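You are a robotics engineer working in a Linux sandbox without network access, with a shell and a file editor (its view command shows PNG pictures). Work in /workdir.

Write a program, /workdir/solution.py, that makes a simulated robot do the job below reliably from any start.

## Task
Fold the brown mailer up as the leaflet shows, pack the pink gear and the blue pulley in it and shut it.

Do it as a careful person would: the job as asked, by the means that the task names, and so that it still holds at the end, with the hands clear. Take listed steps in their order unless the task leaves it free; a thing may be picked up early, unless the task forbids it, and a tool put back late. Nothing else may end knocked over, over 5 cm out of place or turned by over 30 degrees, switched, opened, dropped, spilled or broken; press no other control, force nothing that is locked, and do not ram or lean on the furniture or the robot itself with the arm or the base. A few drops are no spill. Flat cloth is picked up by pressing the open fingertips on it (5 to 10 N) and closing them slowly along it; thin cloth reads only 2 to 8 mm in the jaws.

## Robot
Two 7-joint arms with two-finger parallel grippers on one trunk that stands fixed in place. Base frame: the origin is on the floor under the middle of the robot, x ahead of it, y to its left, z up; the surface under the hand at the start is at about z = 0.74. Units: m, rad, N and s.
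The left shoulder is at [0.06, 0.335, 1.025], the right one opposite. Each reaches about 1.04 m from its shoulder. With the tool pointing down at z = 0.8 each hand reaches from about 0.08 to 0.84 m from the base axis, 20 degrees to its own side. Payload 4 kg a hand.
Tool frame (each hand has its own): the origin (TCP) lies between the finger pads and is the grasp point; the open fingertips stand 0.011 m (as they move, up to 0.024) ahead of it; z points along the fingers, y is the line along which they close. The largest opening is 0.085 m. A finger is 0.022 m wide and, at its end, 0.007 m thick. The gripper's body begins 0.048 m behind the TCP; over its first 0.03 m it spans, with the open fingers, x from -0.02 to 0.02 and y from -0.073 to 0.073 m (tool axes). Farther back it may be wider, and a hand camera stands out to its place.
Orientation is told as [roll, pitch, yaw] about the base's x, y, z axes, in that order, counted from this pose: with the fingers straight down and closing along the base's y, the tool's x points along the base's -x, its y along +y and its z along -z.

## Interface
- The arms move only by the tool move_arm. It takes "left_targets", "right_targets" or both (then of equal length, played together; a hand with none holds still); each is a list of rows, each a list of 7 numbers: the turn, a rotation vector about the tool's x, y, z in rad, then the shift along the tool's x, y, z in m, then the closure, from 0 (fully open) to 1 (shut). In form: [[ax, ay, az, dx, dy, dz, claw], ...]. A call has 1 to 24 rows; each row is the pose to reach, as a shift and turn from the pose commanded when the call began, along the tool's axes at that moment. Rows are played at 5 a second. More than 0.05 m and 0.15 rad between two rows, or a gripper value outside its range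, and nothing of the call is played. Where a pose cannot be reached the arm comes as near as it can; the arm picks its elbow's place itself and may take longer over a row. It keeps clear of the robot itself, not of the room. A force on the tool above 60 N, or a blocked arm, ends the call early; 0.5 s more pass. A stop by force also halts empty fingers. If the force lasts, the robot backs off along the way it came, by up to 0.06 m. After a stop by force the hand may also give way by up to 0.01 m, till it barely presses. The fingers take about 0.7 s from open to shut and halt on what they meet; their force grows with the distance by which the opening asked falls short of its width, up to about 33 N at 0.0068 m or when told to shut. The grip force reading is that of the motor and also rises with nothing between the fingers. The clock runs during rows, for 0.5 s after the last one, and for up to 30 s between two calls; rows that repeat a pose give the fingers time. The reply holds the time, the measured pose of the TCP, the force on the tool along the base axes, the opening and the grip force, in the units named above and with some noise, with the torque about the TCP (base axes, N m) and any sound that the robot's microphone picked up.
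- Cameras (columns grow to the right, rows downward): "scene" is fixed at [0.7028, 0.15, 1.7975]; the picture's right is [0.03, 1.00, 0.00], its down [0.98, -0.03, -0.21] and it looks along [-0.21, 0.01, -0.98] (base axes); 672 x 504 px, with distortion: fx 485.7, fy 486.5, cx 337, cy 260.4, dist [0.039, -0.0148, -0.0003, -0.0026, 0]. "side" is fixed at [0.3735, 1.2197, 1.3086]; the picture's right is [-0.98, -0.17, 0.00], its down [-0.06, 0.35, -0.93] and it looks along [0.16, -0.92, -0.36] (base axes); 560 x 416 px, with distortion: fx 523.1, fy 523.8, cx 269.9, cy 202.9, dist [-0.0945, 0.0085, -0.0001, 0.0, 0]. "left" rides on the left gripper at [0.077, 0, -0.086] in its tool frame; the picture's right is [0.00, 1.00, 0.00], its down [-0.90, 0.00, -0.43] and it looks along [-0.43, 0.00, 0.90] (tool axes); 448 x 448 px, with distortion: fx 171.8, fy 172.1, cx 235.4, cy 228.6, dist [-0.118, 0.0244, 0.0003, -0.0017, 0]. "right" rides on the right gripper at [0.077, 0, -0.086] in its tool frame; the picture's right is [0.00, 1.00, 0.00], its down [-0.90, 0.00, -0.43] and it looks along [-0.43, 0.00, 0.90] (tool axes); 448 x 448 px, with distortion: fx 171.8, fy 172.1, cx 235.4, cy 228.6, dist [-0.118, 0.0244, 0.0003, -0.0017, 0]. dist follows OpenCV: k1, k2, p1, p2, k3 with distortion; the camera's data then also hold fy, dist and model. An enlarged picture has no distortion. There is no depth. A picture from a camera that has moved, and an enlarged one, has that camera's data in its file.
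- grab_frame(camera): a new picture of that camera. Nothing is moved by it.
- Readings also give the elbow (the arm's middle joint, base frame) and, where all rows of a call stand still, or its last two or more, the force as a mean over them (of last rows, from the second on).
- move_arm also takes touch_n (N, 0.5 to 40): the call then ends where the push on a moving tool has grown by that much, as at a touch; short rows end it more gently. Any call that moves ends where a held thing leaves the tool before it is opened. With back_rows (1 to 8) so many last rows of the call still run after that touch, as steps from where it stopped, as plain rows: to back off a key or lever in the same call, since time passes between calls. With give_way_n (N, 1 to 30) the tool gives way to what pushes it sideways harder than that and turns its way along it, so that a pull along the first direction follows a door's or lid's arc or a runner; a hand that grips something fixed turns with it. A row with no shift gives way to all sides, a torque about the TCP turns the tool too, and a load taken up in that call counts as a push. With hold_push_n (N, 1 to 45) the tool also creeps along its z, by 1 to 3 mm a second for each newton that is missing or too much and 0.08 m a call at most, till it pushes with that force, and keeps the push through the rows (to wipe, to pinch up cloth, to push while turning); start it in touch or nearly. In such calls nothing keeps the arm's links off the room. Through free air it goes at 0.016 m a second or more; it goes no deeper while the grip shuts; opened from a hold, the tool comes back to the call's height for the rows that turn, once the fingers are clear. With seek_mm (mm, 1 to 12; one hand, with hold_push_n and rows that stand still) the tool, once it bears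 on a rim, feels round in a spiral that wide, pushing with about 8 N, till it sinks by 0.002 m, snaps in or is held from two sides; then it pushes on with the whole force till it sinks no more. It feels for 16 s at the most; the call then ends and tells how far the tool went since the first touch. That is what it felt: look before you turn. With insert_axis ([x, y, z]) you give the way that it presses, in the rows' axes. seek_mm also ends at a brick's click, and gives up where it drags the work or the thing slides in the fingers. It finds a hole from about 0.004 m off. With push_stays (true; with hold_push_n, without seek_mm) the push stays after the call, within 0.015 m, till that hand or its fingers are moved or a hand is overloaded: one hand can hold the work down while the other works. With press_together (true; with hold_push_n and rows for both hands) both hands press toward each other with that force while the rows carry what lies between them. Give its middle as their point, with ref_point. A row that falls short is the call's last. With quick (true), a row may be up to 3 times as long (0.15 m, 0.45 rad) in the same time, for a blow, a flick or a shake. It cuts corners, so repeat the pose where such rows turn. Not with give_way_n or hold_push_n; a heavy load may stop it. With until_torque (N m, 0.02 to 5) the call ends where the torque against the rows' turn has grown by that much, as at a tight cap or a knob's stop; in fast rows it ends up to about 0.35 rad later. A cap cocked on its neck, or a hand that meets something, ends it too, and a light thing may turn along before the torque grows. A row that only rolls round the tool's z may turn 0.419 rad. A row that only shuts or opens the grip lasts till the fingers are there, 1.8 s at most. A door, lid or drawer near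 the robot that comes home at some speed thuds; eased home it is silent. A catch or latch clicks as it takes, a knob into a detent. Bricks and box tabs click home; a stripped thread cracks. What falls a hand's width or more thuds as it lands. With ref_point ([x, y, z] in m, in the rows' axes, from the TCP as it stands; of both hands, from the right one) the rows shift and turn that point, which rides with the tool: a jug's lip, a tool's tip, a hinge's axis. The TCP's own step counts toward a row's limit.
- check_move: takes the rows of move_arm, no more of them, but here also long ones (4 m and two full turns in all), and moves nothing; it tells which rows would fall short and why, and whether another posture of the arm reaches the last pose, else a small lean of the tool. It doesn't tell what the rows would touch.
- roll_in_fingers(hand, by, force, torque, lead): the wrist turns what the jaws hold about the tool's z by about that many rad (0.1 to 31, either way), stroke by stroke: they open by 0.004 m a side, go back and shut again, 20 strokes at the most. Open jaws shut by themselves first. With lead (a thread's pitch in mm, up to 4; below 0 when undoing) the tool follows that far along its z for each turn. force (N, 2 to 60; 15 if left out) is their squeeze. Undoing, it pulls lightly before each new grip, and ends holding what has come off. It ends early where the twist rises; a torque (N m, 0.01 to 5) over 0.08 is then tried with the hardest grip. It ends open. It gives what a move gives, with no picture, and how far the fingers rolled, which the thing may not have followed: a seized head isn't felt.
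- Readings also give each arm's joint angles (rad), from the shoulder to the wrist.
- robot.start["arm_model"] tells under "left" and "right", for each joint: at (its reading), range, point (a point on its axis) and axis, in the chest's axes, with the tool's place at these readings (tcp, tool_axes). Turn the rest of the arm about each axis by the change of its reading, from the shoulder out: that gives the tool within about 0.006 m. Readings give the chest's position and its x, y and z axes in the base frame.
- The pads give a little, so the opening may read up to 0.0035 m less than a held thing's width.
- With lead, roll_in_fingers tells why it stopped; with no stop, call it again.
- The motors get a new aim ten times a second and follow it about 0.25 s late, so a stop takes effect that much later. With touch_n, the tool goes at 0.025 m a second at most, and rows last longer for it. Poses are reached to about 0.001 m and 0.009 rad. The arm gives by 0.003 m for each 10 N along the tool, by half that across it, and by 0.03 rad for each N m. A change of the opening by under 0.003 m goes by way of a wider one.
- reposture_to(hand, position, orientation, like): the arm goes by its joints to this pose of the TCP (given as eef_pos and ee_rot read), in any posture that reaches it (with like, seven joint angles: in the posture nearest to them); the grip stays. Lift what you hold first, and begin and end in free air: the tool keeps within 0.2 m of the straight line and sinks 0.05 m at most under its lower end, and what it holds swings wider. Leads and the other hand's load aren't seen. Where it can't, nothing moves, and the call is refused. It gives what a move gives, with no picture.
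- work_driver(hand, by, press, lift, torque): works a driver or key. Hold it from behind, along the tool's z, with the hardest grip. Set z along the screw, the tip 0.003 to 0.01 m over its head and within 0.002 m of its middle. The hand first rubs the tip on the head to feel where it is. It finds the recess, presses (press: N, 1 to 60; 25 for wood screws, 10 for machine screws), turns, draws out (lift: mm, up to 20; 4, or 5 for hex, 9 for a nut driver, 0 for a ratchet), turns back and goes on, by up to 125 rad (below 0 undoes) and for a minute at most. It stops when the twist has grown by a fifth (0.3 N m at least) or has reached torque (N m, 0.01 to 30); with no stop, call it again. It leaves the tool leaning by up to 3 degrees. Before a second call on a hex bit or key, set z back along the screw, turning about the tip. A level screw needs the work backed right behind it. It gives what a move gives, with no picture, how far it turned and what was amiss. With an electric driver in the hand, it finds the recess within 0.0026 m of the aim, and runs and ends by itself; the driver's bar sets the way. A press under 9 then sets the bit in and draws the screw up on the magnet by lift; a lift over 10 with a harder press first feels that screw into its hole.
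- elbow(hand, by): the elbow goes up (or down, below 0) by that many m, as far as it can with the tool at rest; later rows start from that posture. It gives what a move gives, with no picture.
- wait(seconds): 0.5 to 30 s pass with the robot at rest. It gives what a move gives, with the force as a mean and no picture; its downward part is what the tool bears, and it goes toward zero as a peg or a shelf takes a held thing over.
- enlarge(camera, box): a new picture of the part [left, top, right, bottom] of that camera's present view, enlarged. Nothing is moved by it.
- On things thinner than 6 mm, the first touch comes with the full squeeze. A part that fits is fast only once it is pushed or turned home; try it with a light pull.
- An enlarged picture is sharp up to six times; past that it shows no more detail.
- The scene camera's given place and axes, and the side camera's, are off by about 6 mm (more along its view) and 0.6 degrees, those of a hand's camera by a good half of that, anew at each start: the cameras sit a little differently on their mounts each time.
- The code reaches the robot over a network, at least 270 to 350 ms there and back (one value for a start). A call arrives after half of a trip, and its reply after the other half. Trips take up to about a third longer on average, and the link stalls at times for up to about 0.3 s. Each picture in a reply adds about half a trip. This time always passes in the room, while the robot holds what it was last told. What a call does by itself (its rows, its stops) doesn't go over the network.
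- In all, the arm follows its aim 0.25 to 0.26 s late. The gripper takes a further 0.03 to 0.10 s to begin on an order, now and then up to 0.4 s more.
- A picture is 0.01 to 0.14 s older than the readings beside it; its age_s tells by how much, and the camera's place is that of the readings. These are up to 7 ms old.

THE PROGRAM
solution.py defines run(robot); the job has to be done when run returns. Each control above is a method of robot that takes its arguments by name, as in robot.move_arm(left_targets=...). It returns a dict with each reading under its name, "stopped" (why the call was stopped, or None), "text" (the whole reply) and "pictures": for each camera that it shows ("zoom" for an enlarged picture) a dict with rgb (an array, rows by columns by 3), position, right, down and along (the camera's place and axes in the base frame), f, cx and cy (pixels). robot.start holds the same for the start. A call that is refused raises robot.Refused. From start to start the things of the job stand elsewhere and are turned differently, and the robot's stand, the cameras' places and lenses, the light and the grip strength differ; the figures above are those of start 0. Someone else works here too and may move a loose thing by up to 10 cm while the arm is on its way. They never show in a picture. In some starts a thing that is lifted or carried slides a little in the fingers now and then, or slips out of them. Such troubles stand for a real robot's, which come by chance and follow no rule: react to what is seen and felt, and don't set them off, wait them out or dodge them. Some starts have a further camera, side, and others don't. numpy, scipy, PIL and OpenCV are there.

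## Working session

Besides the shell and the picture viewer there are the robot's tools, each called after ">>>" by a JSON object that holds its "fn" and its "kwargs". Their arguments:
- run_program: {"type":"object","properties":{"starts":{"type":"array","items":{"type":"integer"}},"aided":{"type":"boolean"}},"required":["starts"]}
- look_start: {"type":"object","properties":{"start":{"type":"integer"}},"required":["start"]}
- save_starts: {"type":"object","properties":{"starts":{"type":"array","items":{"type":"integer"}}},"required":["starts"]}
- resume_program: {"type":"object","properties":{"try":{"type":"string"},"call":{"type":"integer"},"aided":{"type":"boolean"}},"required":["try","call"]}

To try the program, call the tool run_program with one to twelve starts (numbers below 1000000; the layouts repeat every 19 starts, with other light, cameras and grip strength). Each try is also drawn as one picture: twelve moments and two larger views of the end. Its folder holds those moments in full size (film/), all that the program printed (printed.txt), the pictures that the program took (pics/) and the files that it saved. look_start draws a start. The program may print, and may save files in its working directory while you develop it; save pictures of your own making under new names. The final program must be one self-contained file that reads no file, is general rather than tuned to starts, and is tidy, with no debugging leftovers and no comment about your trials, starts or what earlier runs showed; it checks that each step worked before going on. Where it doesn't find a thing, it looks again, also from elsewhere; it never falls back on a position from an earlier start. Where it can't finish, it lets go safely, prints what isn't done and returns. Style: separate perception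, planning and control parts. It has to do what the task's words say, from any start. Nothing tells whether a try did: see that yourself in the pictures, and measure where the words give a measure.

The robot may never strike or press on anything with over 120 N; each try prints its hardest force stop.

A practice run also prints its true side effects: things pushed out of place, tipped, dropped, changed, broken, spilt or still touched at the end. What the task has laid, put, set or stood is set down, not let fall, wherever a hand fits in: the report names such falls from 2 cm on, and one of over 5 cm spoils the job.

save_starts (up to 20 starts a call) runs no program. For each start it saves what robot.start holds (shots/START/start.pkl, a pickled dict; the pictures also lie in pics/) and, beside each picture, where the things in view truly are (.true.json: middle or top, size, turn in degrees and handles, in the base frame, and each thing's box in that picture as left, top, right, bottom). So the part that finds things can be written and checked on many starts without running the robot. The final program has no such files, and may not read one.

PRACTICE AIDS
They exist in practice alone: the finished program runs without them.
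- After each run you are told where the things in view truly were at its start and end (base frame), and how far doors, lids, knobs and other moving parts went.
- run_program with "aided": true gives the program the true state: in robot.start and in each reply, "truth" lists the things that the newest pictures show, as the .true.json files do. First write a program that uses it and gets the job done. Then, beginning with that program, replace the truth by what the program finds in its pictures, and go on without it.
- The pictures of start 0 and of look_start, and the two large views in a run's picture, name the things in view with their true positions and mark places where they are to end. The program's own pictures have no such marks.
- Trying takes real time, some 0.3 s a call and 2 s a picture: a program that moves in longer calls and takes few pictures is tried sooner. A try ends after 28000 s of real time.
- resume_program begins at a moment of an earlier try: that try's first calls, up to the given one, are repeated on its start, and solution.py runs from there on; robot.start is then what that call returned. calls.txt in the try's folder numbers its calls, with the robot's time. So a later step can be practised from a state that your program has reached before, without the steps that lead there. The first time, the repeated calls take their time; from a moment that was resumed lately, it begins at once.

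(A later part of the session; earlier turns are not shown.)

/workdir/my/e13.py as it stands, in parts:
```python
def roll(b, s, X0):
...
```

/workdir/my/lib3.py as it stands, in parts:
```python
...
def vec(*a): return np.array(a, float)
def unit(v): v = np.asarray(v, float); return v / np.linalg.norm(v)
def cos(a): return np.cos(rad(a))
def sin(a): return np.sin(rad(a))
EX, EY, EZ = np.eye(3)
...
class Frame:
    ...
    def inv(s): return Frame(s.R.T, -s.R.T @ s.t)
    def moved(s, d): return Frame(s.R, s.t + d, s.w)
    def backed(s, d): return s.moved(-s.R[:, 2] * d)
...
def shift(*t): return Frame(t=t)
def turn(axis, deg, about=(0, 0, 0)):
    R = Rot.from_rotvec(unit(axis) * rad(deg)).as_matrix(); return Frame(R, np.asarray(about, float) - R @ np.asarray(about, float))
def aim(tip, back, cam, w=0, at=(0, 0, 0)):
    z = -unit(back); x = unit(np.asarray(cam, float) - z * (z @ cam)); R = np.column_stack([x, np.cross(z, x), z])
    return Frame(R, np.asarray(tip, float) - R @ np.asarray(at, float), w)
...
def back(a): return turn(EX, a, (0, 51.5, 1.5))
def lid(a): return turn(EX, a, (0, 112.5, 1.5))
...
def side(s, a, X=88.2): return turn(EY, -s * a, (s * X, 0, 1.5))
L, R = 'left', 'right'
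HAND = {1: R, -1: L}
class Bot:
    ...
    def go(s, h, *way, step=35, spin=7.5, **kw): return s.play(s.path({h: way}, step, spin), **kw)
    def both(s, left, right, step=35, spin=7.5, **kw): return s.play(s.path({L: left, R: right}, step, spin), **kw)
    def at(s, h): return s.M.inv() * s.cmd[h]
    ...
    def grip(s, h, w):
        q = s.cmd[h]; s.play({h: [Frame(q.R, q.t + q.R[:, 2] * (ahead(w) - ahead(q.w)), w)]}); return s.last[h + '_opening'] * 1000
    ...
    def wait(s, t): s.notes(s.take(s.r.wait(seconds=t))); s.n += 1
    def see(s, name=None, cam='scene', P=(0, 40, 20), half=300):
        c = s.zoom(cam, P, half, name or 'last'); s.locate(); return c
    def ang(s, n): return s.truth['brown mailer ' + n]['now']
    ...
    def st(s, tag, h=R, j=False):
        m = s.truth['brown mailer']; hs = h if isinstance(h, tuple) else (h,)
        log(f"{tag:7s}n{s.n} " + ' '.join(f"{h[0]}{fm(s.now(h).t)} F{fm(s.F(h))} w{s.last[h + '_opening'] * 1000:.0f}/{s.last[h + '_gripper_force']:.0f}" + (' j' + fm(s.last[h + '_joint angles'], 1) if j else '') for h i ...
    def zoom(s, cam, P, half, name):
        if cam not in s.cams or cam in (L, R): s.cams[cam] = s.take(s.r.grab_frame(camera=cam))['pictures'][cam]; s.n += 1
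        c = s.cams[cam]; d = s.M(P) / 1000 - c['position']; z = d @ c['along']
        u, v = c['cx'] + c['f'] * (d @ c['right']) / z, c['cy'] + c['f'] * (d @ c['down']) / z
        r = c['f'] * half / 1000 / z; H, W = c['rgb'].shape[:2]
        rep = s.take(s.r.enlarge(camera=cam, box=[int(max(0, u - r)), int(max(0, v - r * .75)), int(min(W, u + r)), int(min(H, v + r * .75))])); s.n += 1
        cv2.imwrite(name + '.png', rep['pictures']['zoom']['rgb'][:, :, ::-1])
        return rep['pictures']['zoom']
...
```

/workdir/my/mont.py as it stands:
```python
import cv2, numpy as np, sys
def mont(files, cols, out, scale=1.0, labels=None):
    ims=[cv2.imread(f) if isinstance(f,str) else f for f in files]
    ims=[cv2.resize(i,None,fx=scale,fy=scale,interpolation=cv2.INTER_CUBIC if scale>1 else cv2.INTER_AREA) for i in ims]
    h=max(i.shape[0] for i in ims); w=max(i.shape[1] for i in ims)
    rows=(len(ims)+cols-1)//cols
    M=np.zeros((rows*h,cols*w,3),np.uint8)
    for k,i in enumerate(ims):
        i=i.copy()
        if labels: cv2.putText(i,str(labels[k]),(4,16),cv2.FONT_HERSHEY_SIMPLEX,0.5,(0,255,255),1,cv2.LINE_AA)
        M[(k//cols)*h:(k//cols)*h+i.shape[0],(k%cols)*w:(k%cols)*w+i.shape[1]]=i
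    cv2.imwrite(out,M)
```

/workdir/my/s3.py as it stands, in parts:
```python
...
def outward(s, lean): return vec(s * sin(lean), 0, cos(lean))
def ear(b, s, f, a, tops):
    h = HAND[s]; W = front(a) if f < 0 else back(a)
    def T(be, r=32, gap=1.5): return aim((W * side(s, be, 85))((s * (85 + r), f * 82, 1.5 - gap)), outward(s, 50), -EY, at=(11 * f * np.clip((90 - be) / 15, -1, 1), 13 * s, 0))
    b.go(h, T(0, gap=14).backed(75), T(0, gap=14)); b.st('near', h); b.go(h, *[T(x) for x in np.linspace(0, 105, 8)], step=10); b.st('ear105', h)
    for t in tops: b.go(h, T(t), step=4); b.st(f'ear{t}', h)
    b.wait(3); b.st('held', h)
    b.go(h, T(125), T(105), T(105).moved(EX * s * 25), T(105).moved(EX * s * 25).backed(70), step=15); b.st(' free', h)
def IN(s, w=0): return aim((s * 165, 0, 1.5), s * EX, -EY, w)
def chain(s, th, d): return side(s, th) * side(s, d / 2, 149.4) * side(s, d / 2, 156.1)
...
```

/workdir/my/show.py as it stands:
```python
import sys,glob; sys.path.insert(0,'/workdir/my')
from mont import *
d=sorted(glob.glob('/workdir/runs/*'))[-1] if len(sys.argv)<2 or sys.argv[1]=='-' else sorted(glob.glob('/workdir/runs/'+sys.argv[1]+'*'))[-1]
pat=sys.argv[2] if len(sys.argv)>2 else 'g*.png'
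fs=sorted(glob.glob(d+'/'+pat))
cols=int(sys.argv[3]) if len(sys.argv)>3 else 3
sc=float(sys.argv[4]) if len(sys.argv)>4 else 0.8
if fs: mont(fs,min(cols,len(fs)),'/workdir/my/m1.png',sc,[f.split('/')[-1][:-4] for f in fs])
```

```bash
cd /workdir; cat > my/s4.py <<'E'
TILT = turn(EX, 6, (0, -8, 40))
def SW(s, w=0, z=30): return TILT * aim((s * 85, -8, z), EZ, -EY, w)
def hold_side(b, s):
    h = HAND[s]; b.go(h, SW(s, 34, 110)); b.go(h, SW(s, 34), step=15); b.go(h, SW(s))
def raise_side(b, s, G, pivot=130):
    h, o = HAND[s], HAND[-s]; roll = lambda r: turn(EY, -s * r * 345 / (215 + pivot), (-s * pivot, 0, 1))
    q = roll(10) * chain(s, 0, 10)
    b.both(*([[roll(10) * G], [(q * IN(s, 44)).backed(90)]][::s])); b.st('pre', h, True)
    b.go(h, (q * IN(s, 44)), step=10); b.go(h, q * IN(s), step=10); b.st('pinch', (L, R))
    b.both(*([[roll(5) * G, G], [roll(5) * chain(s, 10, 10) * IN(s), chain(s, 22, 8) * IN(s)]][::s]), spin=4); b.st('t22', (L, R))
    b.go(h, *[chain(s, t, 4 * (t < 80)) * IN(s) for t in (32, 42, 52, 62, 72, 82, 91)], spin=5); b.st('t91', h)
    b.wait(3); b.go(h, *[chain(s, t, 0) * IN(s) for t in (80, 66, 52)]); b.grip(h, 30); b.go(h, b.at(h).backed(80), step=20); b.st('free', h)
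def roll_in(b, s):
    h = HAND[s]; T = lambda X, z, lean, w: TILT * aim((s * X, -8, z), outward(s, lean), -EY, w, at=(0, -s * w / 2, 0))
    b.go(h, T(255, 70, 50, 60), T(250, 16, 50, 60)); b.go(h, T(195, 16, 50, 60), T(150, 36, 50, 60), step=15); b.st('x150', h)
    b.go(h, T(112, 42, 50, 60), T(91, 42, 50, 60), step=8); b.st('x90', h)
    b.go(h, T(91, 50, 32, 42), spin=4); b.st('l32', h)
    b.go(h, T(91, 52, 25, 26), spin=2); b.st('l25', h)
    b.go(h, T(91, 48, 20, 45), spin=3); b.st('l20', h)
    b.go(h, T(91, 36, 0, 45), spin=4); b.st('l0', h)
    b.go(h, T(91, 24, 0, 34), step=3); b.st('w34', h)
    for w in (26, 20, 15, 11):
        b.go(h, T(91, 24 + (34 - w) / 8, 0, w), step=2); b.st(f'w{w}', h)
    b.go(h, T(89.5, 27, 0, 7.5), step=2); b.st('w7', h)
    b.go(h, T(89.5, 17, 0, 7.5), step=2); b.st('z17', h)
    b.go(h, T(95, 20, 0, 20), step=2); b.st('open', h)
    b.go(h, T(95, 130, 0, 20)); b.st('away', h); b.zoom(h, (s * 70, 0, 40), 90, 'g3')
E
cat > my/e23.py <<'E'
def run(robot):
    b = Bot(robot); b.M = shift(459, 8, 740) * turn(EZ, -96); b.yaw = -96
    hold_side(b, 1); b.st('hold', R)
    b.grip(L, 36); b.go(L, b.at(L).backed(90), step=15); b.see(P=(-60, 0, 30), half=150); b.st('free', L)
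    S = shift(450, 0, 740) * turn(EZ, -90)
    b.go(R, b.M.inv() * S * SW(1), step=10, spin=3); b.M = S; b.yaw = -90; b.st('moved', R)
    b.go(L, aim((-260, 0, 160), outward(-1, 50), -EY)); b.see(P=(-60, 0, 30), half=150); b.st('look', L)
    ear(b, -1, -1, b.ang('front wall'), (125, 145)); ear(b, -1, 1, b.ang('back wall'), (125, 150))
    raise_side(b, -1, SW(1), 90)
    roll_in(b, -1)
    b.see('g4', P=(0, 0, 30), half=150); b.st('end')
E
cat my/lib3.py my/s3.py my/s4.py my/e23.py > solution.py
```

```text
(no output)
```

>>> {"fn": "resume_program", "kwargs": {"try": "041_start2", "call": 177, "aided": true}}

```text
start 2: the program ran to its end; ended at 510 s after 50 calls; force stops 0; side effects: mailer right side is still touched; mailer right inner is still touched; picture: runs/042_start2/film.png
truly, at the start (base frame, m): brown mailer middle [0.406, 0.007, 0.741], turned -94.0 degrees; pink gear middle [0.58, 0.185, 0.748], turned -122.0 degrees; brown mailer inside top [0.41, 0.006, 0.743], turned -94.0 degrees; blue pulley middle [0.69, -0.21, 0.748], turned 51.0 degrees; brown mailer right inner wall middle [0.393, -0.179, 0.741], turned to -0.0 degrees (shut 90.0, open 0.0); brown mailer right wall top middle [0.395, -0.146, 0.741], turned to -0.0 degrees (shut 90.0, open 0.0); brown mailer right back ear middle [0.479, -0.106, 0.741], turned to 0.0 degrees (shut 90.0, open 0.0); brown mailer right outer wall middle [0.398, -0.112, 0.741], turned to -0.0 degrees (shut 90.0, open 0.0); brown mailer right lid wing middle [0.561, -0.104, 0.741], turned to 0.0 degrees (shut 90.0, open 0.0); refill coil middle [0.53, -0.455, 0.761], turned -90.0 degrees; brown mailer left inner wall middle [0.419, 0.192, 0.741], turned to -0.0 degrees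 (shut 90.0, open 0.0); brown mailer left wall top middle [0.417, 0.159, 0.741], turned to -0.0 degrees (shut 90.0, open 0.0); brown mailer left back ear middle [0.494, 0.108, 0.741], turned to 0.0 degrees (shut 90.0, open 0.0); humidity meter middle [0.38, -0.44, 0.748], turned -90.0 degrees; heat sink middle [0.48, 0.335, 0.746], turned -93.0 degrees; brown mailer left outer wall middle [0.414, 0.125, 0.741], turned to -0.0 degrees (shut 90.0, open 0.0)
truly, at the end (base frame, m): brown mailer middle [0.45, 0.001, 0.744], turned -90.0 degrees; pink gear middle [0.58, 0.185, 0.748], turned -122.0 degrees; brown mailer inside top [0.454, 0.001, 0.746], turned -90.0 degrees; blue pulley middle [0.69, -0.21, 0.748], turned 51.0 degrees; brown mailer right wall top middle [0.449, -0.084, 0.806], turned to 84.1 degrees (shut 90.0, open 0.0); brown mailer right inner wall middle [0.45, -0.081, 0.777], turned to 96.3 degrees (shut 90.0, open 0.0); brown mailer right outer wall middle [0.449, -0.087, 0.776], turned to 89.6 degrees (shut 90.0, open 0.0); brown mailer right front ear middle [0.418, -0.084, 0.776], turned to 89.4 degrees (shut 90.0, open 0.0); brown mailer right back ear middle [0.479, -0.084, 0.775], turned to 89.4 degrees (shut 90.0, open 0.0); brown mailer left inner wall middle [0.451, 0.118, 0.824], turned to 4.2 degrees (shut 90.0, open 0.0); brown mailer left lid wing middle [0.504, 0.1, 0.855], turned to 0.9 degrees (shut 90.0, open 0.0); brown mailer left wall top middle [0.451, 0.129, 0.793], turned to 55.9 degrees (shut 90.0, open 0.0); brown mailer left front ear middle [0.419, 0.089, 0.775], turned to 82.3 degrees (shut 90.0, open 0.0); brown mailer right lid wing middle [0.503, -0.098, 0.856], turned to -0.1 degrees (shut 90.0, open 0.0); brown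 mailer left outer wall middle [0.451, 0.109, 0.767], turned to 49.0 degrees (shut 90.0, open 0.0); brown mailer left back ear middle [0.48, 0.088, 0.774], turned to 84.6 degrees (shut 90.0, open 0.0)
truly, parts that move: brown mailer right inner wall turns from 90 (shut) to 0 (open) degrees: -0 at the start, -0 to 102.5 on the way, 96.3 at the end; brown mailer right wall top turns from 90 (shut) to 0 (open) degrees: -0 at the start, -0 to 93.9 on the way, 84.1 at the end; brown mailer right back ear turns from 90 (shut) to 0 (open) degrees: 0 at the start, 0 to 89.8 on the way, 89.4 at the end; brown mailer right outer wall turns from 90 (shut) to 0 (open) degrees: -0 at the start, -0 to 90.3 on the way, 89.6 at the end; brown mailer right lid wing turns from 90 (shut) to 0 (open) degrees: 0 at the start, -0.1 to 0 on the way, -0.1 at the end; brown mailer left inner wall turns from 90 (shut) to 0 (open) degrees: -0 at the start, -0.3 to 16.6 on the way, 4.2 at the end; brown mailer left wall top turns from 90 (shut) to 0 (open) degrees: -0 at the start, -0 to 97.1 on the way, 55.9 at the end; brown mailer left back ear turns from 90 (shut) to 0 (open) degrees: 0 at the start, -5.2 to 139.7 on the way, 84.6 at the end
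```

```bash
cd /workdir; cat $(ls -d runs/* | tail -1)/log.txt
```

```text
hold   n3 r[85 -6 30] F[1 -1 0] w9/43 m[0 0 3] 0 1 | bw=90 fw=85 rbe=89 rfe=89 riw=96 row=90 rwt=84
free   n7 l[-144 52 73] F[0 1 -1] w36/0 m[0 0 5] 0 0 | fw=85 lbe=-5 rbe=89 rfe=89 riw=96 row=90 rwt=84
moved  n8 r[84 -6 30] F[0 0 0] w9/43 m[-1 0 5] 0 1 | bw=90 fw=85 lbe=-5 rbe=89 rfe=89 riw=96 row=90 rwt=84
look   n10 l[-260 -1 161] F[0 0 0] w0/32 m[0 0 5] 0 1 | bw=90 fw=85 rbe=89 rfe=89 riw=96 row=90 rwt=84
near   n11 l[-125 -79 21] F[0 0 0] w0/32 m[0 0 5] 0 1 | bw=90 fw=85 lfe=-12 rbe=89 rfe=89 riw=96 row=90 rwt=84
ear105 n12 l[-87 -12 25] F[-1 0 0] w0/31 m[1 0 5] 0 1 | lbe=-5 lfe=93 rbe=89 rfe=89 riw=96 row=90 rwt=84
ear125 n13 l[-77 -16 24] F[0 1 0] w0/31 m[0 -1 4] 0 1 | fw=85 lbe=-5 lfe=114 rbe=89 rfe=89 riw=96 row=90 rwt=84
ear145 n14 l[-68 -24 24] F[-1 2 0] w0/32 m[0 -1 5] 0 0 | bw=90 fw=85 lbe=-5 lfe=137 rbe=89 rfe=89 riw=96 row=90 rwt=84
held   n15 l[-68 -24 24] F[0 1 0] w0/31 m[0 -1 5] 0 0 | bw=90 fw=85 lbe=-5 lfe=137 rbe=89 rfe=89 riw=96 row=90 rwt=84
 free  n16 l[-165 -13 71] F[0 0 0] w0/32 m[0 0 5] 0 1 | bw=90 fw=85 rbe=89 rfe=89 riw=96 row=90 rwt=84
near   n17 l[-126 76 23] F[0 0 0] w0/31 m[0 0 5] 0 1 | fw=85 lbe=-5 rbe=89 rfe=89 riw=96 row=90 rwt=84
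ear105 n18 l[-87 9 22] F[-1 0 -0] w0/31 m[1 -1 5] 0 1 | lbe=92 lfe=78 rbe=89 rfe=89 riw=96 row=90 rwt=84
ear125 n19 l[-76 14 22] F[0 -2 -0] w0/31 m[1 1 5] -1 1 | lbe=113 lfe=78 rbe=89 rfe=89 riw=96 row=90 rwt=84
ear150 n20 l[-67 23 22] F[0 -2 0] w0/32 m[0 1 5] -1 1 | bw=90 lbe=140 lfe=78 rbe=89 rfe=89 riw=96 row=90 rwt=84
held   n21 l[-67 23 22] F[0 -1 0] w0/31 m[1 1 5] -1 1 | bw=90 lbe=140 lfe=78 rbe=89 rfe=89 riw=96 row=90 rwt=84
 free  n22 l[-165 8 67] F[0 0 0] w0/31 m[0 0 5] 0 1 | bw=90 fw=85 rbe=89 rfe=89 riw=96 row=90 rwt=84
pre    n23 l[-244 -1 86] F[0 -1 0] w44/0 j[-1.2 1.8 -1.5 1.8 0.7 1.0 2.9] m[2 0 22] 0 11 | bw=90 fw=85 rbe=89 rfe=89 riw=96 row=90 rwt=84
pinch  n25 l[-159 -1 53] F[2 -1 0] w3/37 r[90 -6 30] F[-1 0 0] w9/43 m[2 0 22] 0 11 | bw=90 fw=85 lfe=78 liw=6 lwt=5 rbe=89 rfe=89 riw=96 row=90 rwt=84
t22    n26 l[-160 0 32] F[-2 0 0] w3/38 r[85 -6 30] F[1 1 0] w9/43 m[0 0 6] 0 1 | fw=85 lbe=80 lfe=78 liw=6 low=16 lwt=7 rbe=90 rfe=90 riw=96 row=90 rwt=84
t91    n27 l[-88 0 79] F[-2 -2 2] w3/38 m[1 1 4] 0 1 | lbe=90 lfe=90 low=90 rbe=89 rfe=89 riw=96 row=90 rwt=84
free   n31 l[-186 0 126] F[-1 1 0] w30/0 m[0 0 4] 0 0 | bw=88 fw=85 rbe=89 rfe=89 riw=96 row=90 rwt=84
x150   n33 l[-130 -11 60] F[0 0 0] w60/0 m[0 0 5] 0 0 | lbe=88 lfe=87 low=78 rbe=90 rfe=90 riw=96 row=90 rwt=84
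x90    n34 l[-73 -11 66] F[-3 -1 1] w62/0 m[2 0 4] 0 0 | lbe=90 lfe=90 liw=10 low=90 lwt=28 rbe=90 rfe=90 riw=96 row=90 rwt=84
l32    n35 l[-74 -10 62] F[-4 0 2] w45/0 m[2 0 3] 0 1 | lbe=90 lfe=90 liw=10 low=90 lwt=41 rbe=89 rfe=89 riw=96 row=90 rwt=84
l25    n36 l[-79 -9 60] F[-2 0 4] w29/2 m[2 0 3] 0 1 | lbe=90 lfe=90 liw=5 low=90 lwt=38 rbe=89 rfe=89 riw=97 row=90 rwt=84
l20    n37 l[-71 -9 56] F[-2 -1 2] w48/0 m[2 0 3] 0 1 | lbe=90 lfe=90 liw=9 low=90 lwt=58 rbe=89 rfe=89 riw=96 row=90 rwt=84
l0     n38 l[-70 -8 39] F[-4 -2 5] w48/4 m[2 0 3] -1 1 | fw=85 lbe=90 lfe=90 liw=8 low=90 lwt=94 rbe=89 rfe=89 riw=96 row=90 rwt=84
w34    n39 l[-77 -5 28] F[-6 2 8] w38/4 m[2 0 3] -1 1 | lbe=90 lfe=90 liw=9 low=90 lwt=95 rbe=90 rfe=89 riw=97 row=90 rwt=84
w26    n40 l[-79 -6 27] F[-4 0 4] w35/14 m[2 0 3] 0 1 | lbe=90 lfe=90 liw=13 low=90 lwt=94 rbe=89 rfe=89 riw=97 row=90 rwt=84
w20    n41 l[-80 -6 27] F[-1 0 3] w35/14 m[1 0 3] 0 1 | lbe=90 lfe=90 liw=13 low=90 lwt=94 rbe=89 rfe=89 riw=97 row=90 rwt=84
w15    n42 l[-83 -7 27] F[2 0 2] w35/13 m[0 0 3] 0 1 | lbe=90 lfe=90 liw=13 low=90 lwt=94 rbe=89 rfe=89 riw=97 row=90 rwt=84
w11    n43 l[-85 -6 28] F[1 -1 2] w35/12 m[1 0 3] 0 1 | lbe=90 lfe=90 liw=14 low=90 lwt=95 rbe=89 rfe=89 riw=97 row=90 rwt=84
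w7     n44 l[-86 -6 28] F[-1 1 1] w35/12 m[1 0 3] 0 1 | lbe=90 lfe=89 liw=14 low=90 lwt=95 rbe=89 rfe=89 riw=97 row=90 rwt=84
z17    n45 l[-85 -6 25] F[-1 -3 16] w35/12 m[1 0 3] -1 1 | lbe=90 lfe=91 liw=17 low=90 lwt=96 rbe=89 rfe=89 riw=97 row=90 rwt=84
open   n46 l[-85 -6 25] F[-1 0 11] w35/11 m[1 0 3] -1 1 | lbe=90 lfe=90 liw=16 low=90 lwt=97 rbe=89 rfe=89 riw=97 row=90 rwt=84
  stopped: stopped in row 4 (left hand): the held thing left the tool; the commanded pose is now the measured one
away   n47 l[-83 -12 92] F[1 -1 3] w35/8 m[0 -1 5] 0 0 | lbe=85 lfe=82 liw=4 low=49 lwt=56 rbe=89 rfe=89 riw=96 row=90 rwt=84
end    n50 r[85 -7 30] F[1 -1 0] w9/43 m[0 0 4] 0 0 | lbe=85 lfe=82 liw=4 low=49 lwt=56 rbe=89 rfe=89 riw=96 row=90 rwt=84
```

```bash
cd /workdir; ls runs | tail -2; cat > my/e24.py <<'E'
def run(robot):
    b = Bot(robot); b.M = shift(450, 0, 740) * turn(EZ, -90); b.yaw = -90; s = -1
    h = HAND[s]; T = lambda X, z, lean, w: TILT * aim((s * X, -8, z), outward(s, lean), -EY, w, at=(0, -s * w / 2, 0))
    b.go(h, T(255, 70, 50, 60), T(250, 16, 50, 60)); b.go(h, T(195, 16, 50, 60), T(150, 36, 50, 60), step=15); b.st('x150', h); b.zoom(h, (s * 90, 0, 80), 90, 'g0')
    for i, (X, z) in enumerate(((135, 38), (122, 40), (112, 42), (101, 42), (91, 42))):
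        b.go(h, T(X, z, 50, 60), step=8); b.st(f'x{X}', h)
        b.zoom(h, (s * 70, 0, 80), 90, f'g{i + 1}')
E
cat my/lib3.py my/s3.py my/s4.py my/e24.py > solution.py
```

```text
041_start2
042_start2
```

>>> {"fn": "resume_program", "kwargs": {"try": "042_start2", "call": 208, "aided": true}}

```text
start 2: the program ran to its end; ended at 492 s after 19 calls; force stops 0; side effects: mailer right side is still touched; mailer right inner is still touched; mailer left side is still touched; mailer left inner is still touched; picture: runs/043_start2/film.png
truly, at the start (base frame, m): brown mailer middle [0.406, 0.007, 0.741], turned -94.0 degrees; pink gear middle [0.58, 0.185, 0.748], turned -122.0 degrees; brown mailer inside top [0.41, 0.006, 0.743], turned -94.0 degrees; blue pulley middle [0.69, -0.21, 0.748], turned 51.0 degrees; brown mailer right inner wall middle [0.393, -0.179, 0.741], turned to -0.0 degrees (shut 90.0, open 0.0); brown mailer right wall top middle [0.395, -0.146, 0.741], turned to -0.0 degrees (shut 90.0, open 0.0); brown mailer right back ear middle [0.479, -0.106, 0.741], turned to 0.0 degrees (shut 90.0, open 0.0); brown mailer right outer wall middle [0.398, -0.112, 0.741], turned to -0.0 degrees (shut 90.0, open 0.0); brown mailer right lid wing middle [0.561, -0.104, 0.741], turned to 0.0 degrees (shut 90.0, open 0.0); refill coil middle [0.53, -0.455, 0.761], turned -90.0 degrees; brown mailer left inner wall middle [0.419, 0.192, 0.741], turned to -0.0 degrees (shut 90.0, open 0.0); brown mailer left wall top middle [0.417, 0.159, 0.741], turned to -0.0 degrees (shut 90.0, open 0.0); brown mailer left back ear middle [0.494, 0.108, 0.741], turned to 0.0 degrees (shut 90.0, open 0.0); humidity meter middle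 [0.38, -0.44, 0.748], turned -90.0 degrees; heat sink middle [0.48, 0.335, 0.746], turned -93.0 degrees; brown mailer left outer wall middle [0.414, 0.125, 0.741], turned to -0.0 degrees (shut 90.0, open 0.0)
truly, at the end (base frame, m): brown mailer middle [0.45, -0.001, 0.744], turned -90.0 degrees; pink gear middle [0.58, 0.185, 0.748], turned -122.0 degrees; brown mailer inside top [0.454, -0.001, 0.745], turned -90.0 degrees; blue pulley middle [0.69, -0.21, 0.748], turned 51.0 degrees; brown mailer left wall top middle [0.45, 0.085, 0.808], turned to 26.7 degrees (shut 90.0, open 0.0); brown mailer right wall top middle [0.449, -0.086, 0.805], turned to 84.1 degrees (shut 90.0, open 0.0); brown mailer right inner wall middle [0.449, -0.083, 0.776], turned to 96.4 degrees (shut 90.0, open 0.0); brown mailer right outer wall middle [0.449, -0.089, 0.775], turned to 90.0 degrees (shut 90.0, open 0.0); brown mailer right front ear middle [0.418, -0.086, 0.775], turned to 89.5 degrees (shut 90.0, open 0.0); brown mailer left inner wall middle [0.45, 0.066, 0.834], turned to 10.6 degrees (shut 90.0, open 0.0); brown mailer left outer wall middle [0.45, 0.087, 0.774], turned to 90.4 degrees (shut 90.0, open 0.0); brown mailer left front ear middle [0.419, 0.084, 0.774], turned to 90.1 degrees (shut 90.0, open 0.0); brown mailer left back ear middle [0.48, 0.084, 0.773], turned to 90.1 degrees (shut 90.0, open 0.0); brown mailer left lid wing middle [0.503, 0.098, 0.855], turned to 0.9 degrees (shut 90.0, open 0.0); brown mailer right lid wing middle [0.503, -0.1, 0.855], turned to -0.1 degrees (shut 90.0, open 0.0); brown mailer front wall middle [0.396, -0.001, 0.774], turned to 84.6 degrees (shut 90.0, open 0.0)
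truly, parts that move: brown mailer right inner wall turns from 90 (shut) to 0 (open) degrees: -0 at the start, -0 to 96.5 on the way, 96.4 at the end; brown mailer right wall top turns from 90 (shut) to 0 (open) degrees: -0 at the start, -0 to 84.4 on the way, 84.1 at the end; brown mailer right back ear turns from 90 (shut) to 0 (open) degrees: 0 at the start, 0 to 0 on the way, 0 at the end; brown mailer right outer wall turns from 90 (shut) to 0 (open) degrees: -0 at the start, -0 to 90.3 on the way, 90 at the end; brown mailer right lid wing turns from 90 (shut) to 0 (open) degrees: 0 at the start, -0.1 to 0 on the way, -0.1 at the end; brown mailer left inner wall turns from 90 (shut) to 0 (open) degrees: -0 at the start, -0.3 to 10.6 on the way, 10.6 at the end; brown mailer left wall top turns from 90 (shut) to 0 (open) degrees: -0 at the start, -0 to 26.7 on the way, 26.7 at the end; brown mailer left back ear turns from 90 (shut) to 0 (open) degrees: 0 at the start, -5.2 to 139.7 on the way, 90.1 at the end
```

```bash
cd /workdir; cat $(ls -d runs/* | tail -1)/log.txt; python3 my/show.py - 'g*.png' 3 0.8
```

```text
x150   n2 l[-129 -10 58] F[-1 2 0] w60/0 m[-1 0 5] 0 0 | fw=85 lbe=88 lfe=88 low=79 rfe=90 riw=96 row=90 rwt=84
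x135   n5 l[-114 -10 60] F[-1 0 -1] w60/0 m[-1 0 5] 0 0 | fw=85 lbe=89 lfe=89 low=89 rfe=90 riw=96 row=90 rwt=84
x122   n8 l[-103 -10 62] F[-2 0 1] w61/0 m[1 -1 5] 0 0 | fw=85 lbe=90 lfe=90 liw=6 low=90 lwt=10 rfe=90 riw=96 row=90 rwt=84
x112   n11 l[-93 -11 65] F[-2 0 0] w62/0 m[1 0 4] 0 0 | fw=85 lbe=90 lfe=90 liw=8 low=90 lwt=13 rfe=90 riw=96 row=90 rwt=84
x101   n14 l[-82 -11 65] F[-2 0 2] w62/0 m[1 0 3] 0 0 | fw=85 lbe=90 lfe=90 liw=10 low=90 lwt=19 rfe=90 riw=96 row=90 rwt=84
x91    n17 l[-72 -11 65] F[-3 0 1] w63/0 m[1 0 4] 0 0 | fw=85 lbe=90 lfe=90 liw=11 low=90 lwt=26 rfe=90 riw=96 row=90 rwt=84
```

View /workdir/my/m1.png

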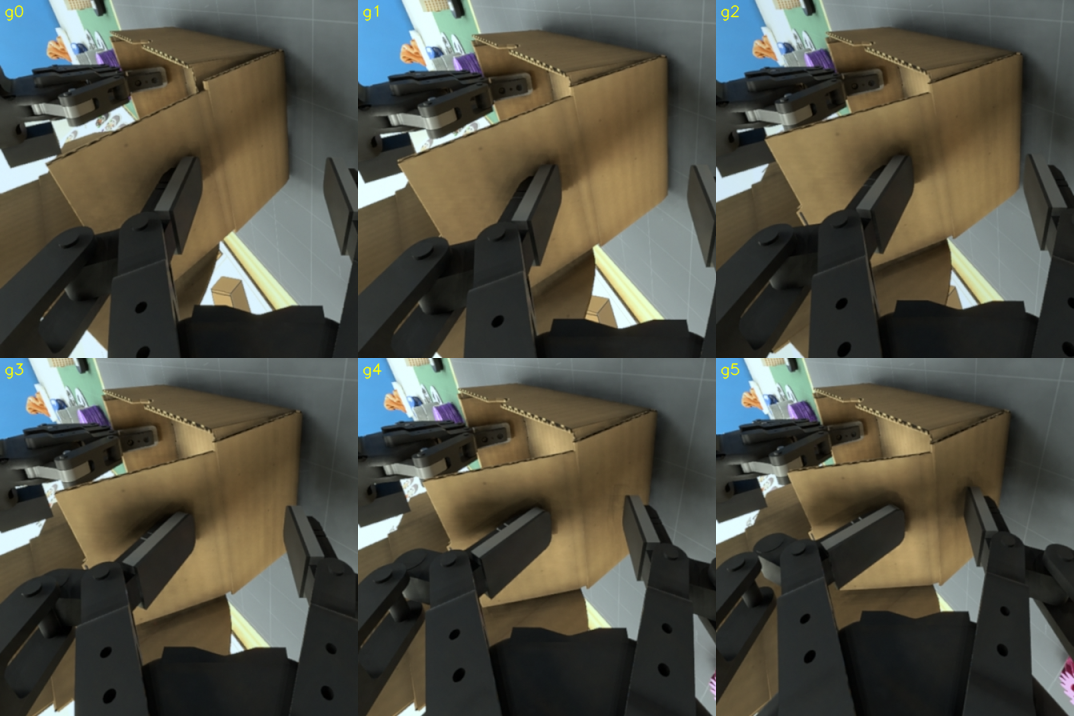

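```bash
cd /workdir; cat >> my/s4.py <<'E'
def preset(b, s, top=205):
    h = HAND[s]
    def T(th, d, r=34, gap=1.5, lean=50):
        P = (side(s, th) * side(s, min(d, 90), 149.4) * side(s, max(d - 90, 0), 156.1))((s * (156.1 + r), -8, 1.5 - gap))
        return TILT * aim(P, outward(s, lean), -EY, 0, at=(0, 13 * s * np.clip((th + d - 180 + lean) / 12, -1, 1), 0))
    b.go(h, T(48, 0, gap=22, lean=70).backed(70), T(48, 0, gap=16, lean=70)); b.st('near', h)
    b.go(h, T(60, 0, lean=66), T(75, 0, lean=60), T(90, 0, lean=55), step=12); b.st('t90', h)
    for ds in ((15, 30, 45, 60), (75, 90), (102, top - 90)):
        b.go(h, *[T(90, d) for d in ds], step=8); b.st(f'd{ds[-1]}', h)
    b.wait(3); b.zoom(h, (s * 70, 0, 60), 90, 'g0')
    b.go(h, T(90, 90), T(90, 60), T(75, 55), T(55, 55, gap=6), T(55, 55, gap=6).moved(EX * s * 70), step=15); b.st('free', h)
def jaws(p1, p2, cam, back):
    """the pose with the inner edges of the two fingertips at p1 and p2"""
    y = unit(p2 - p1); z = np.cross(cam, y); z = z if z @ back > 0 else -z
    return aim((p1 + p2) / 2, z, cam, np.linalg.norm(p2 - p1))
def roll_in(b, s):
    h = HAND[s]; T = lambda X, z, lean, w: TILT * aim((s * X, -8, z), outward(s, lean), -EY, w, at=(0, -s * w / 2, 0))
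    def D(th, the, r1, r2):
        p1 = side(s, th)((s * (149.4 - r1), -8, -1)); k = side(s, th)((s * 153, -8, 4))
        p2 = k + r2 * vec(s * cos(the), 0, sin(the)) + 2 * vec(s * sin(the), 0, -cos(the))
        return TILT * jaws(p1, p2, -EY, outward(s, 40))
    b.go(h, T(215, 50, 62, 72), T(170, 20, 62, 72)); b.go(h, T(128, 24, 62, 72), T(105, 30, 60, 72), step=10); b.st('x105', h)
    for a in ((90, 150, 30, 44), (90, 180, 30, 42), (90, 210, 31, 41)):
        b.go(h, D(*a), spin=4, step=6); b.st(f'th{a[1]}', h); b.zoom(h, (s * 70, 0, 60), 90, f'g{a[1] // 30 - 4}')
    for w in (34, 26, 20, 15, 11):
        b.go(h, T(91, 26 + (34 - w) / 20, 0, w), step=2, spin=4); b.st(f'w{w}', h)
    b.go(h, T(89.5, 27, 0, 7.5), step=2); b.st('w7', h)
    b.go(h, T(89.5, 17, 0, 7.5), step=2); b.st('z17', h)
    b.go(h, T(95, 20, 0, 20), step=2); b.st('open', h)
    b.go(h, T(95, 130, 0, 20)); b.st('away', h); b.zoom(h, (s * 70, 0, 40), 90, 'g4')
E
cat > my/e25.py <<'E'
def run(robot):
    b = Bot(robot); b.M = shift(450, 0, 740) * turn(EZ, -90); b.yaw = -90; s = -1
    preset(b, s); roll_in(b, s); b.see('g5', P=(0, 0, 30), half=150); b.st('end')
E
cat my/lib3.py my/s3.py my/s4.py my/e25.py > solution.py
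```

```text
(no output)
```

>>> {"fn": "resume_program", "kwargs": {"try": "042_start2", "call": 208, "aided": true}}

```text
start 2: the program ran to its end; ended at 524 s after 33 calls; force stops 0; side effects: mailer right side is still touched; mailer right inner is still touched; picture: runs/044_start2/film.png
truly, at the start (base frame, m): brown mailer middle [0.406, 0.007, 0.741], turned -94.0 degrees; pink gear middle [0.58, 0.185, 0.748], turned -122.0 degrees; brown mailer inside top [0.41, 0.006, 0.743], turned -94.0 degrees; blue pulley middle [0.69, -0.21, 0.748], turned 51.0 degrees; brown mailer right inner wall middle [0.393, -0.179, 0.741], turned to -0.0 degrees (shut 90.0, open 0.0); brown mailer right wall top middle [0.395, -0.146, 0.741], turned to -0.0 degrees (shut 90.0, open 0.0); brown mailer right back ear middle [0.479, -0.106, 0.741], turned to 0.0 degrees (shut 90.0, open 0.0); brown mailer right outer wall middle [0.398, -0.112, 0.741], turned to -0.0 degrees (shut 90.0, open 0.0); brown mailer right lid wing middle [0.561, -0.104, 0.741], turned to 0.0 degrees (shut 90.0, open 0.0); refill coil middle [0.53, -0.455, 0.761], turned -90.0 degrees; brown mailer left inner wall middle [0.419, 0.192, 0.741], turned to -0.0 degrees (shut 90.0, open 0.0); brown mailer left wall top middle [0.417, 0.159, 0.741], turned to -0.0 degrees (shut 90.0, open 0.0); brown mailer left back ear middle [0.494, 0.108, 0.741], turned to 0.0 degrees (shut 90.0, open 0.0); humidity meter middle [0.38, -0.44, 0.748], turned -90.0 degrees; heat sink middle [0.48, 0.335, 0.746], turned -93.0 degrees; brown mailer left outer wall middle [0.414, 0.125, 0.741], turned to -0.0 degrees (shut 90.0, open 0.0)
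truly, at the end (base frame, m): brown mailer middle [0.45, -0.001, 0.743], turned -90.0 degrees; pink gear middle [0.58, 0.185, 0.748], turned -122.0 degrees; brown mailer inside top [0.454, -0.001, 0.744], turned -90.0 degrees; blue pulley middle [0.69, -0.21, 0.748], turned 51.0 degrees; brown mailer right wall top middle [0.45, -0.085, 0.805], turned to 84.0 degrees (shut 90.0, open 0.0); brown mailer right inner wall middle [0.45, -0.083, 0.776], turned to 96.5 degrees (shut 90.0, open 0.0); brown mailer right outer wall middle [0.45, -0.089, 0.775], turned to 89.6 degrees (shut 90.0, open 0.0); brown mailer right front ear middle [0.419, -0.086, 0.774], turned to 89.4 degrees (shut 90.0, open 0.0); brown mailer right back ear middle [0.479, -0.086, 0.774], turned to 89.4 degrees (shut 90.0, open 0.0); brown mailer left lid wing middle [0.504, 0.099, 0.853], turned to 0.9 degrees (shut 90.0, open 0.0); brown mailer right lid wing middle [0.503, -0.099, 0.855], turned to -0.1 degrees (shut 90.0, open 0.0); brown mailer left wall top middle [0.451, 0.085, 0.803], turned to 83.3 degrees (shut 90.0, open 0.0); brown mailer front wall middle [0.397, 0.0, 0.773], turned to 86.0 degrees (shut 90.0, open 0.0); brown mailer back wall middle [0.503, -0.001, 0.774], turned to 88.3 degrees (shut 90.0, open 0.0); brown mailer tuck flap middle [0.505, 0.001, 0.93], turned to -0.0 degrees (shut 90.0, open 0.0); brown mailer lid middle [0.504, 0.0, 0.854], turned to 1.0 degrees (shut 90.0, open 0.0)
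truly, parts that move: brown mailer right inner wall turns from 90 (shut) to 0 (open) degrees: -0 at the start, -0 to 96.7 on the way, 96.5 at the end; brown mailer right wall top turns from 90 (shut) to 0 (open) degrees: -0 at the start, -0 to 84.1 on the way, 84 at the end; brown mailer right back ear turns from 90 (shut) to 0 (open) degrees: 0 at the start, 0 to 89.5 on the way, 89.4 at the end; brown mailer right outer wall turns from 90 (shut) to 0 (open) degrees: -0 at the start, -0 to 90 on the way, 89.6 at the end; brown mailer right lid wing turns from 90 (shut) to 0 (open) degrees: 0 at the start, -0.1 to 0 on the way, -0.1 at the end; brown mailer left inner wall turns from 90 (shut) to 0 (open) degrees: -0 at the start, -0 to 109.8 on the way, 96 at the end; brown mailer left wall top turns from 90 (shut) to 0 (open) degrees: -0 at the start, -0 to 99.2 on the way, 83.3 at the end; brown mailer left back ear turns from 90 (shut) to 0 (open) degrees: 0 at the start, 0 to 90 on the way, 89.4 at the end
```

```bash
cd /workdir; cat $(ls -d runs/* | tail -1)/log.txt | sed 's/ rbe=[0-9]*//; s/ rfe=[0-9]*//; s/ riw=.*//'; python3 my/show.py - 'g*.png' 3 0.7
```

```text
near   n1 l[-162 -11 78] F[0 0 -2] w0/35 m[-1 0 4] 0 0 | bw=88 fw=85 low=50
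t90    n2 l[-82 -16 113] F[-1 0 1] w0/35 m[-1 0 4] 0 0 | fw=85 lfe=90 liw=6 low=90 lwt=7
d60    n3 l[-61 -12 74] F[0 -1 4] w0/34 m[-1 0 3] 0 1 | lbe=89 lfe=89 liw=11 low=89 lwt=70
d90    n4 l[-53 -10 56] F[1 -1 8] w0/35 m[-1 0 3] -1 1 | lbe=90 lfe=90 liw=33 low=90 lwt=96
d115   n5 l[-51 -10 54] F[4 -4 33] w0/35 m[-1 0 3] -1 1 | fw=85 lbe=90 lfe=90 liw=33 low=90 lwt=97
free   n9 l[-176 -14 101] F[0 0 0] w0/35 m[-1 0 4] 0 0 | bw=88 fw=86 liw=15 lwt=57
x105   n11 l[-86 -11 60] F[0 0 0] w72/0 m[-1 0 4] 0 1 | lbe=87 lfe=86 liw=16 low=69 lwt=64
th150  n12 l[-69 -10 60] F[-2 0 0] w72/1 m[0 0 4] -1 0 | lbe=89 lfe=89 liw=15 low=87 lwt=58
th180  n15 l[-66 -9 49] F[-2 1 0] w58/2 m[0 0 4] 0 0 | fw=86 lbe=90 lfe=90 liw=18 low=90 lwt=75
th210  n18 l[-69 -8 40] F[-2 0 1] w44/1 m[0 0 4] 0 0 | lbe=90 lfe=90 liw=22 low=90 lwt=96
  stopped: stopped in row 8 (left hand): the held thing left the tool; the commanded pose is now the measured one
w34    n21 l[-73 -7 26] F[1 1 0] w34/1 m[0 0 3] 0 1 | fw=86 lbe=90 lfe=90 liw=48 low=90 lwt=98
w26    n22 l[-79 -6 27] F[2 1 0] w26/1 m[0 1 3] -1 1 | fw=86 lbe=89 lfe=89 liw=59 low=89 lwt=98
w20    n23 l[-81 -6 27] F[4 0 0] w23/6 m[-1 1 4] -1 0 | lbe=89 lfe=89 liw=64 low=89 lwt=97
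w15    n24 l[-83 -6 28] F[4 0 0] w17/4 m[-1 0 4] -1 0 | lbe=89 lfe=89 liw=91 low=89 lwt=78
w11    n25 l[-85 -5 28] F[4 0 1] w14/12 m[-1 1 3] -1 0 | lbe=89 lfe=89 liw=101 low=89 lwt=73
w7     n26 l[-86 -6 28] F[4 0 1] w10/8 m[0 1 3] -1 0 | lbe=90 lfe=90 liw=110 low=90 lwt=70
  note: heard: click
z17    n27 l[-85 -5 24] F[1 -4 14] w10/10 m[0 1 3] -1 1 | lbe=90 lfe=90 liw=99 low=90 lwt=81
open   n28 l[-87 -5 20] F[0 0 0] w20/0 m[1 0 3] -1 1 | lbe=89 lfe=89 liw=96 low=90 lwt=83
away   n29 l[-86 -16 130] F[0 1 0] w20/0 m[1 0 3] 0 1 | bw=88 fw=86 lwt=83
end    n33 r[85 -6 29] F[1 0 1] w10/42 m[0 0 3] 0 1 | bw=88 fw=86 lwt=83
```

View /workdir/my/m1.png

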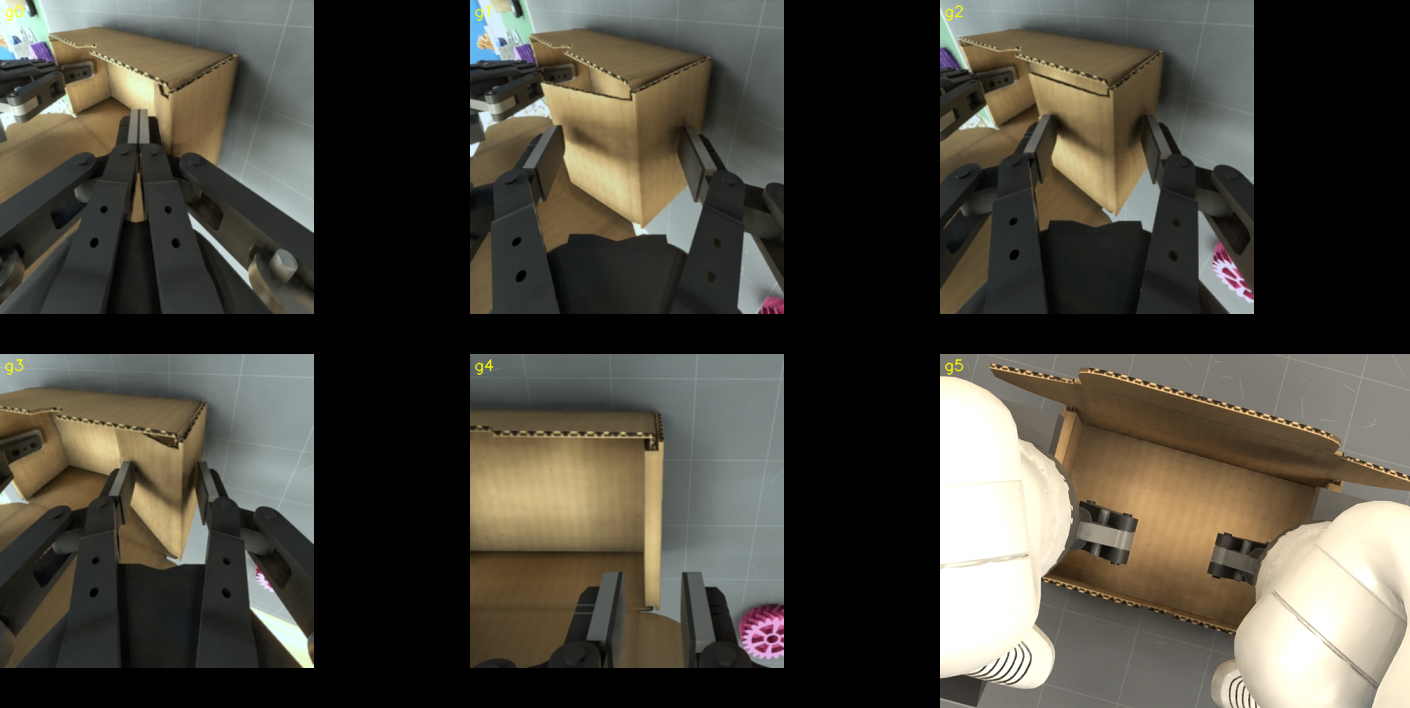

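```bash
cd /workdir; cat > my/s5.py <<'E'
def pack(b, s, name):
    h = HAND[s]; P = b.M.inv()(vec(*b.truth[name]['centre']) * 1000)
    T = lambda x, y, z, w: turn(EX, 6, (x, y, 8)) * aim((x, y, z), EZ, -EY, w)
    b.go(h, T(P[0], P[1], 260, 70), T(P[0], P[1], 60, 70)); b.go(h, T(P[0], P[1], 3, 70), step=15); b.go(h, T(P[0], P[1], 3, 42)); b.wait(.5); b.st('got', h)
    b.go(h, T(P[0], P[1], 60, 42), T(s * 200, -8, 120, 42), T(s * 28, -6, 120, 42)); b.go(h, T(s * 28, -6, 6.5, 42), step=12); b.st('down', h)
    b.go(h, T(s * 28, -6, 6.5, 58)); b.go(h, T(s * 28, -6, 120, 58), T(s * 220, -20, 170, 58))
def touch(P, n, back, cam):
    q = aim(P, back, cam); k = np.clip(q.R.T @ n / .2, -1, 1)
    return aim(P, back, cam, 0, at=(-11 * k[0], -13 * k[1], 0))
def LID(phi=0): return back(89) * lid(phi)
def LP(s, w=0, g=25, X=60, Y=178, z=1.5): return aim((s * X, Y, z), vec(s * cos(g), sin(g), 0), EY, w)
def hold_lid(b, s):
    h = HAND[s]; b.go(h, (LID() * LP(s, 36)).backed(110)); b.go(h, LID() * LP(s, 36), step=15); b.go(h, LID() * LP(s)); b.st('holdl', h, True)
def wing(b, s, top=165):
    h = HAND[s]
    def T(a, gap=0, g=20):
        W = side(s, a, 77.3); be = np.interp(a, (0, 90, 170), (-10, 0, 25))
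        return LID() * touch(W((s * 109, 175, -gap)), -W.R[:, 2], vec(s * cos(g) * cos(be), sin(g), cos(g) * sin(be)), EY)
    b.go(h, T(0, 14).backed(80)); b.go(h, T(0, 14), step=20); b.st('near', h, True)
    b.go(h, *[T(a) for a in np.linspace(0, 135, 10)], step=10); b.st('w135', (L, R))
    b.go(h, T(150), T(top), step=5); b.wait(3); b.st('wtop', (L, R)); b.zoom('scene', (0, 50, 100), 150, f'g{s + 1}')
    b.go(h, T(140), T(115), T(95, 5), T(95, 5).backed(50), step=15); b.st('free', h)
def wing_pinch(b, s, g=12, Y=186):
    h = HAND[s]
    def D(a, r, out=0):
        q = jaws(vec(s * (77.3 - r), Y, -1 - out), side(s, a, 77.3)((s * (77.3 + r), Y, -1 - out)), EY, s * EX)
        return LID() * turn(np.cross(-q.R[:, 2], EY), g, q.t) * q
    b.go(h, D(90, 24, 6).backed(45)); b.go(h, D(90, 24, 6), step=10); b.st('die', h, True)
    b.go(h, D(95, 23), D(120, 22), D(145, 20), spin=4); b.st('d145', (L, R))
    b.go(h, LID() * LP(s, 12, g, 59, Y, 3), LID() * LP(s, 0, g, 59, Y, 3), spin=4); b.wait(1); b.st('pinch', (L, R))
    return LP(s, 0, g, 59, Y, 3)
E
cat > my/e26.py <<'E'
def run(robot):
    b = Bot(robot); b.M = shift(450, 0, 740) * turn(EZ, -90); b.yaw = -90
    b.go(L, aim((-220, 0, 200), EZ, -EY, 60)); b.grip(R, 30); b.go(R, SW(1, 30, 130), aim((220, -20, 170), EZ, -EY, 60)); b.see(half=400); b.st('free')
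    pack(b, -1, 'pink gear'); pack(b, 1, 'blue pulley'); b.see('g5', P=(0, 0, 30), half=150); b.st('packed')
    hold_lid(b, -1); wing(b, 1); wing_pinch(b, 1)
    b.grip(L, 36); b.go(L, b.at(L).backed(90), step=15); b.st('lfree', L)
    wing(b, -1); b.see('g4', P=(0, 50, 100), half=150); b.st('end')
E
cat my/lib3.py my/s3.py my/s4.py my/s5.py my/e26.py > solution.py
```

```text
(no output)
```

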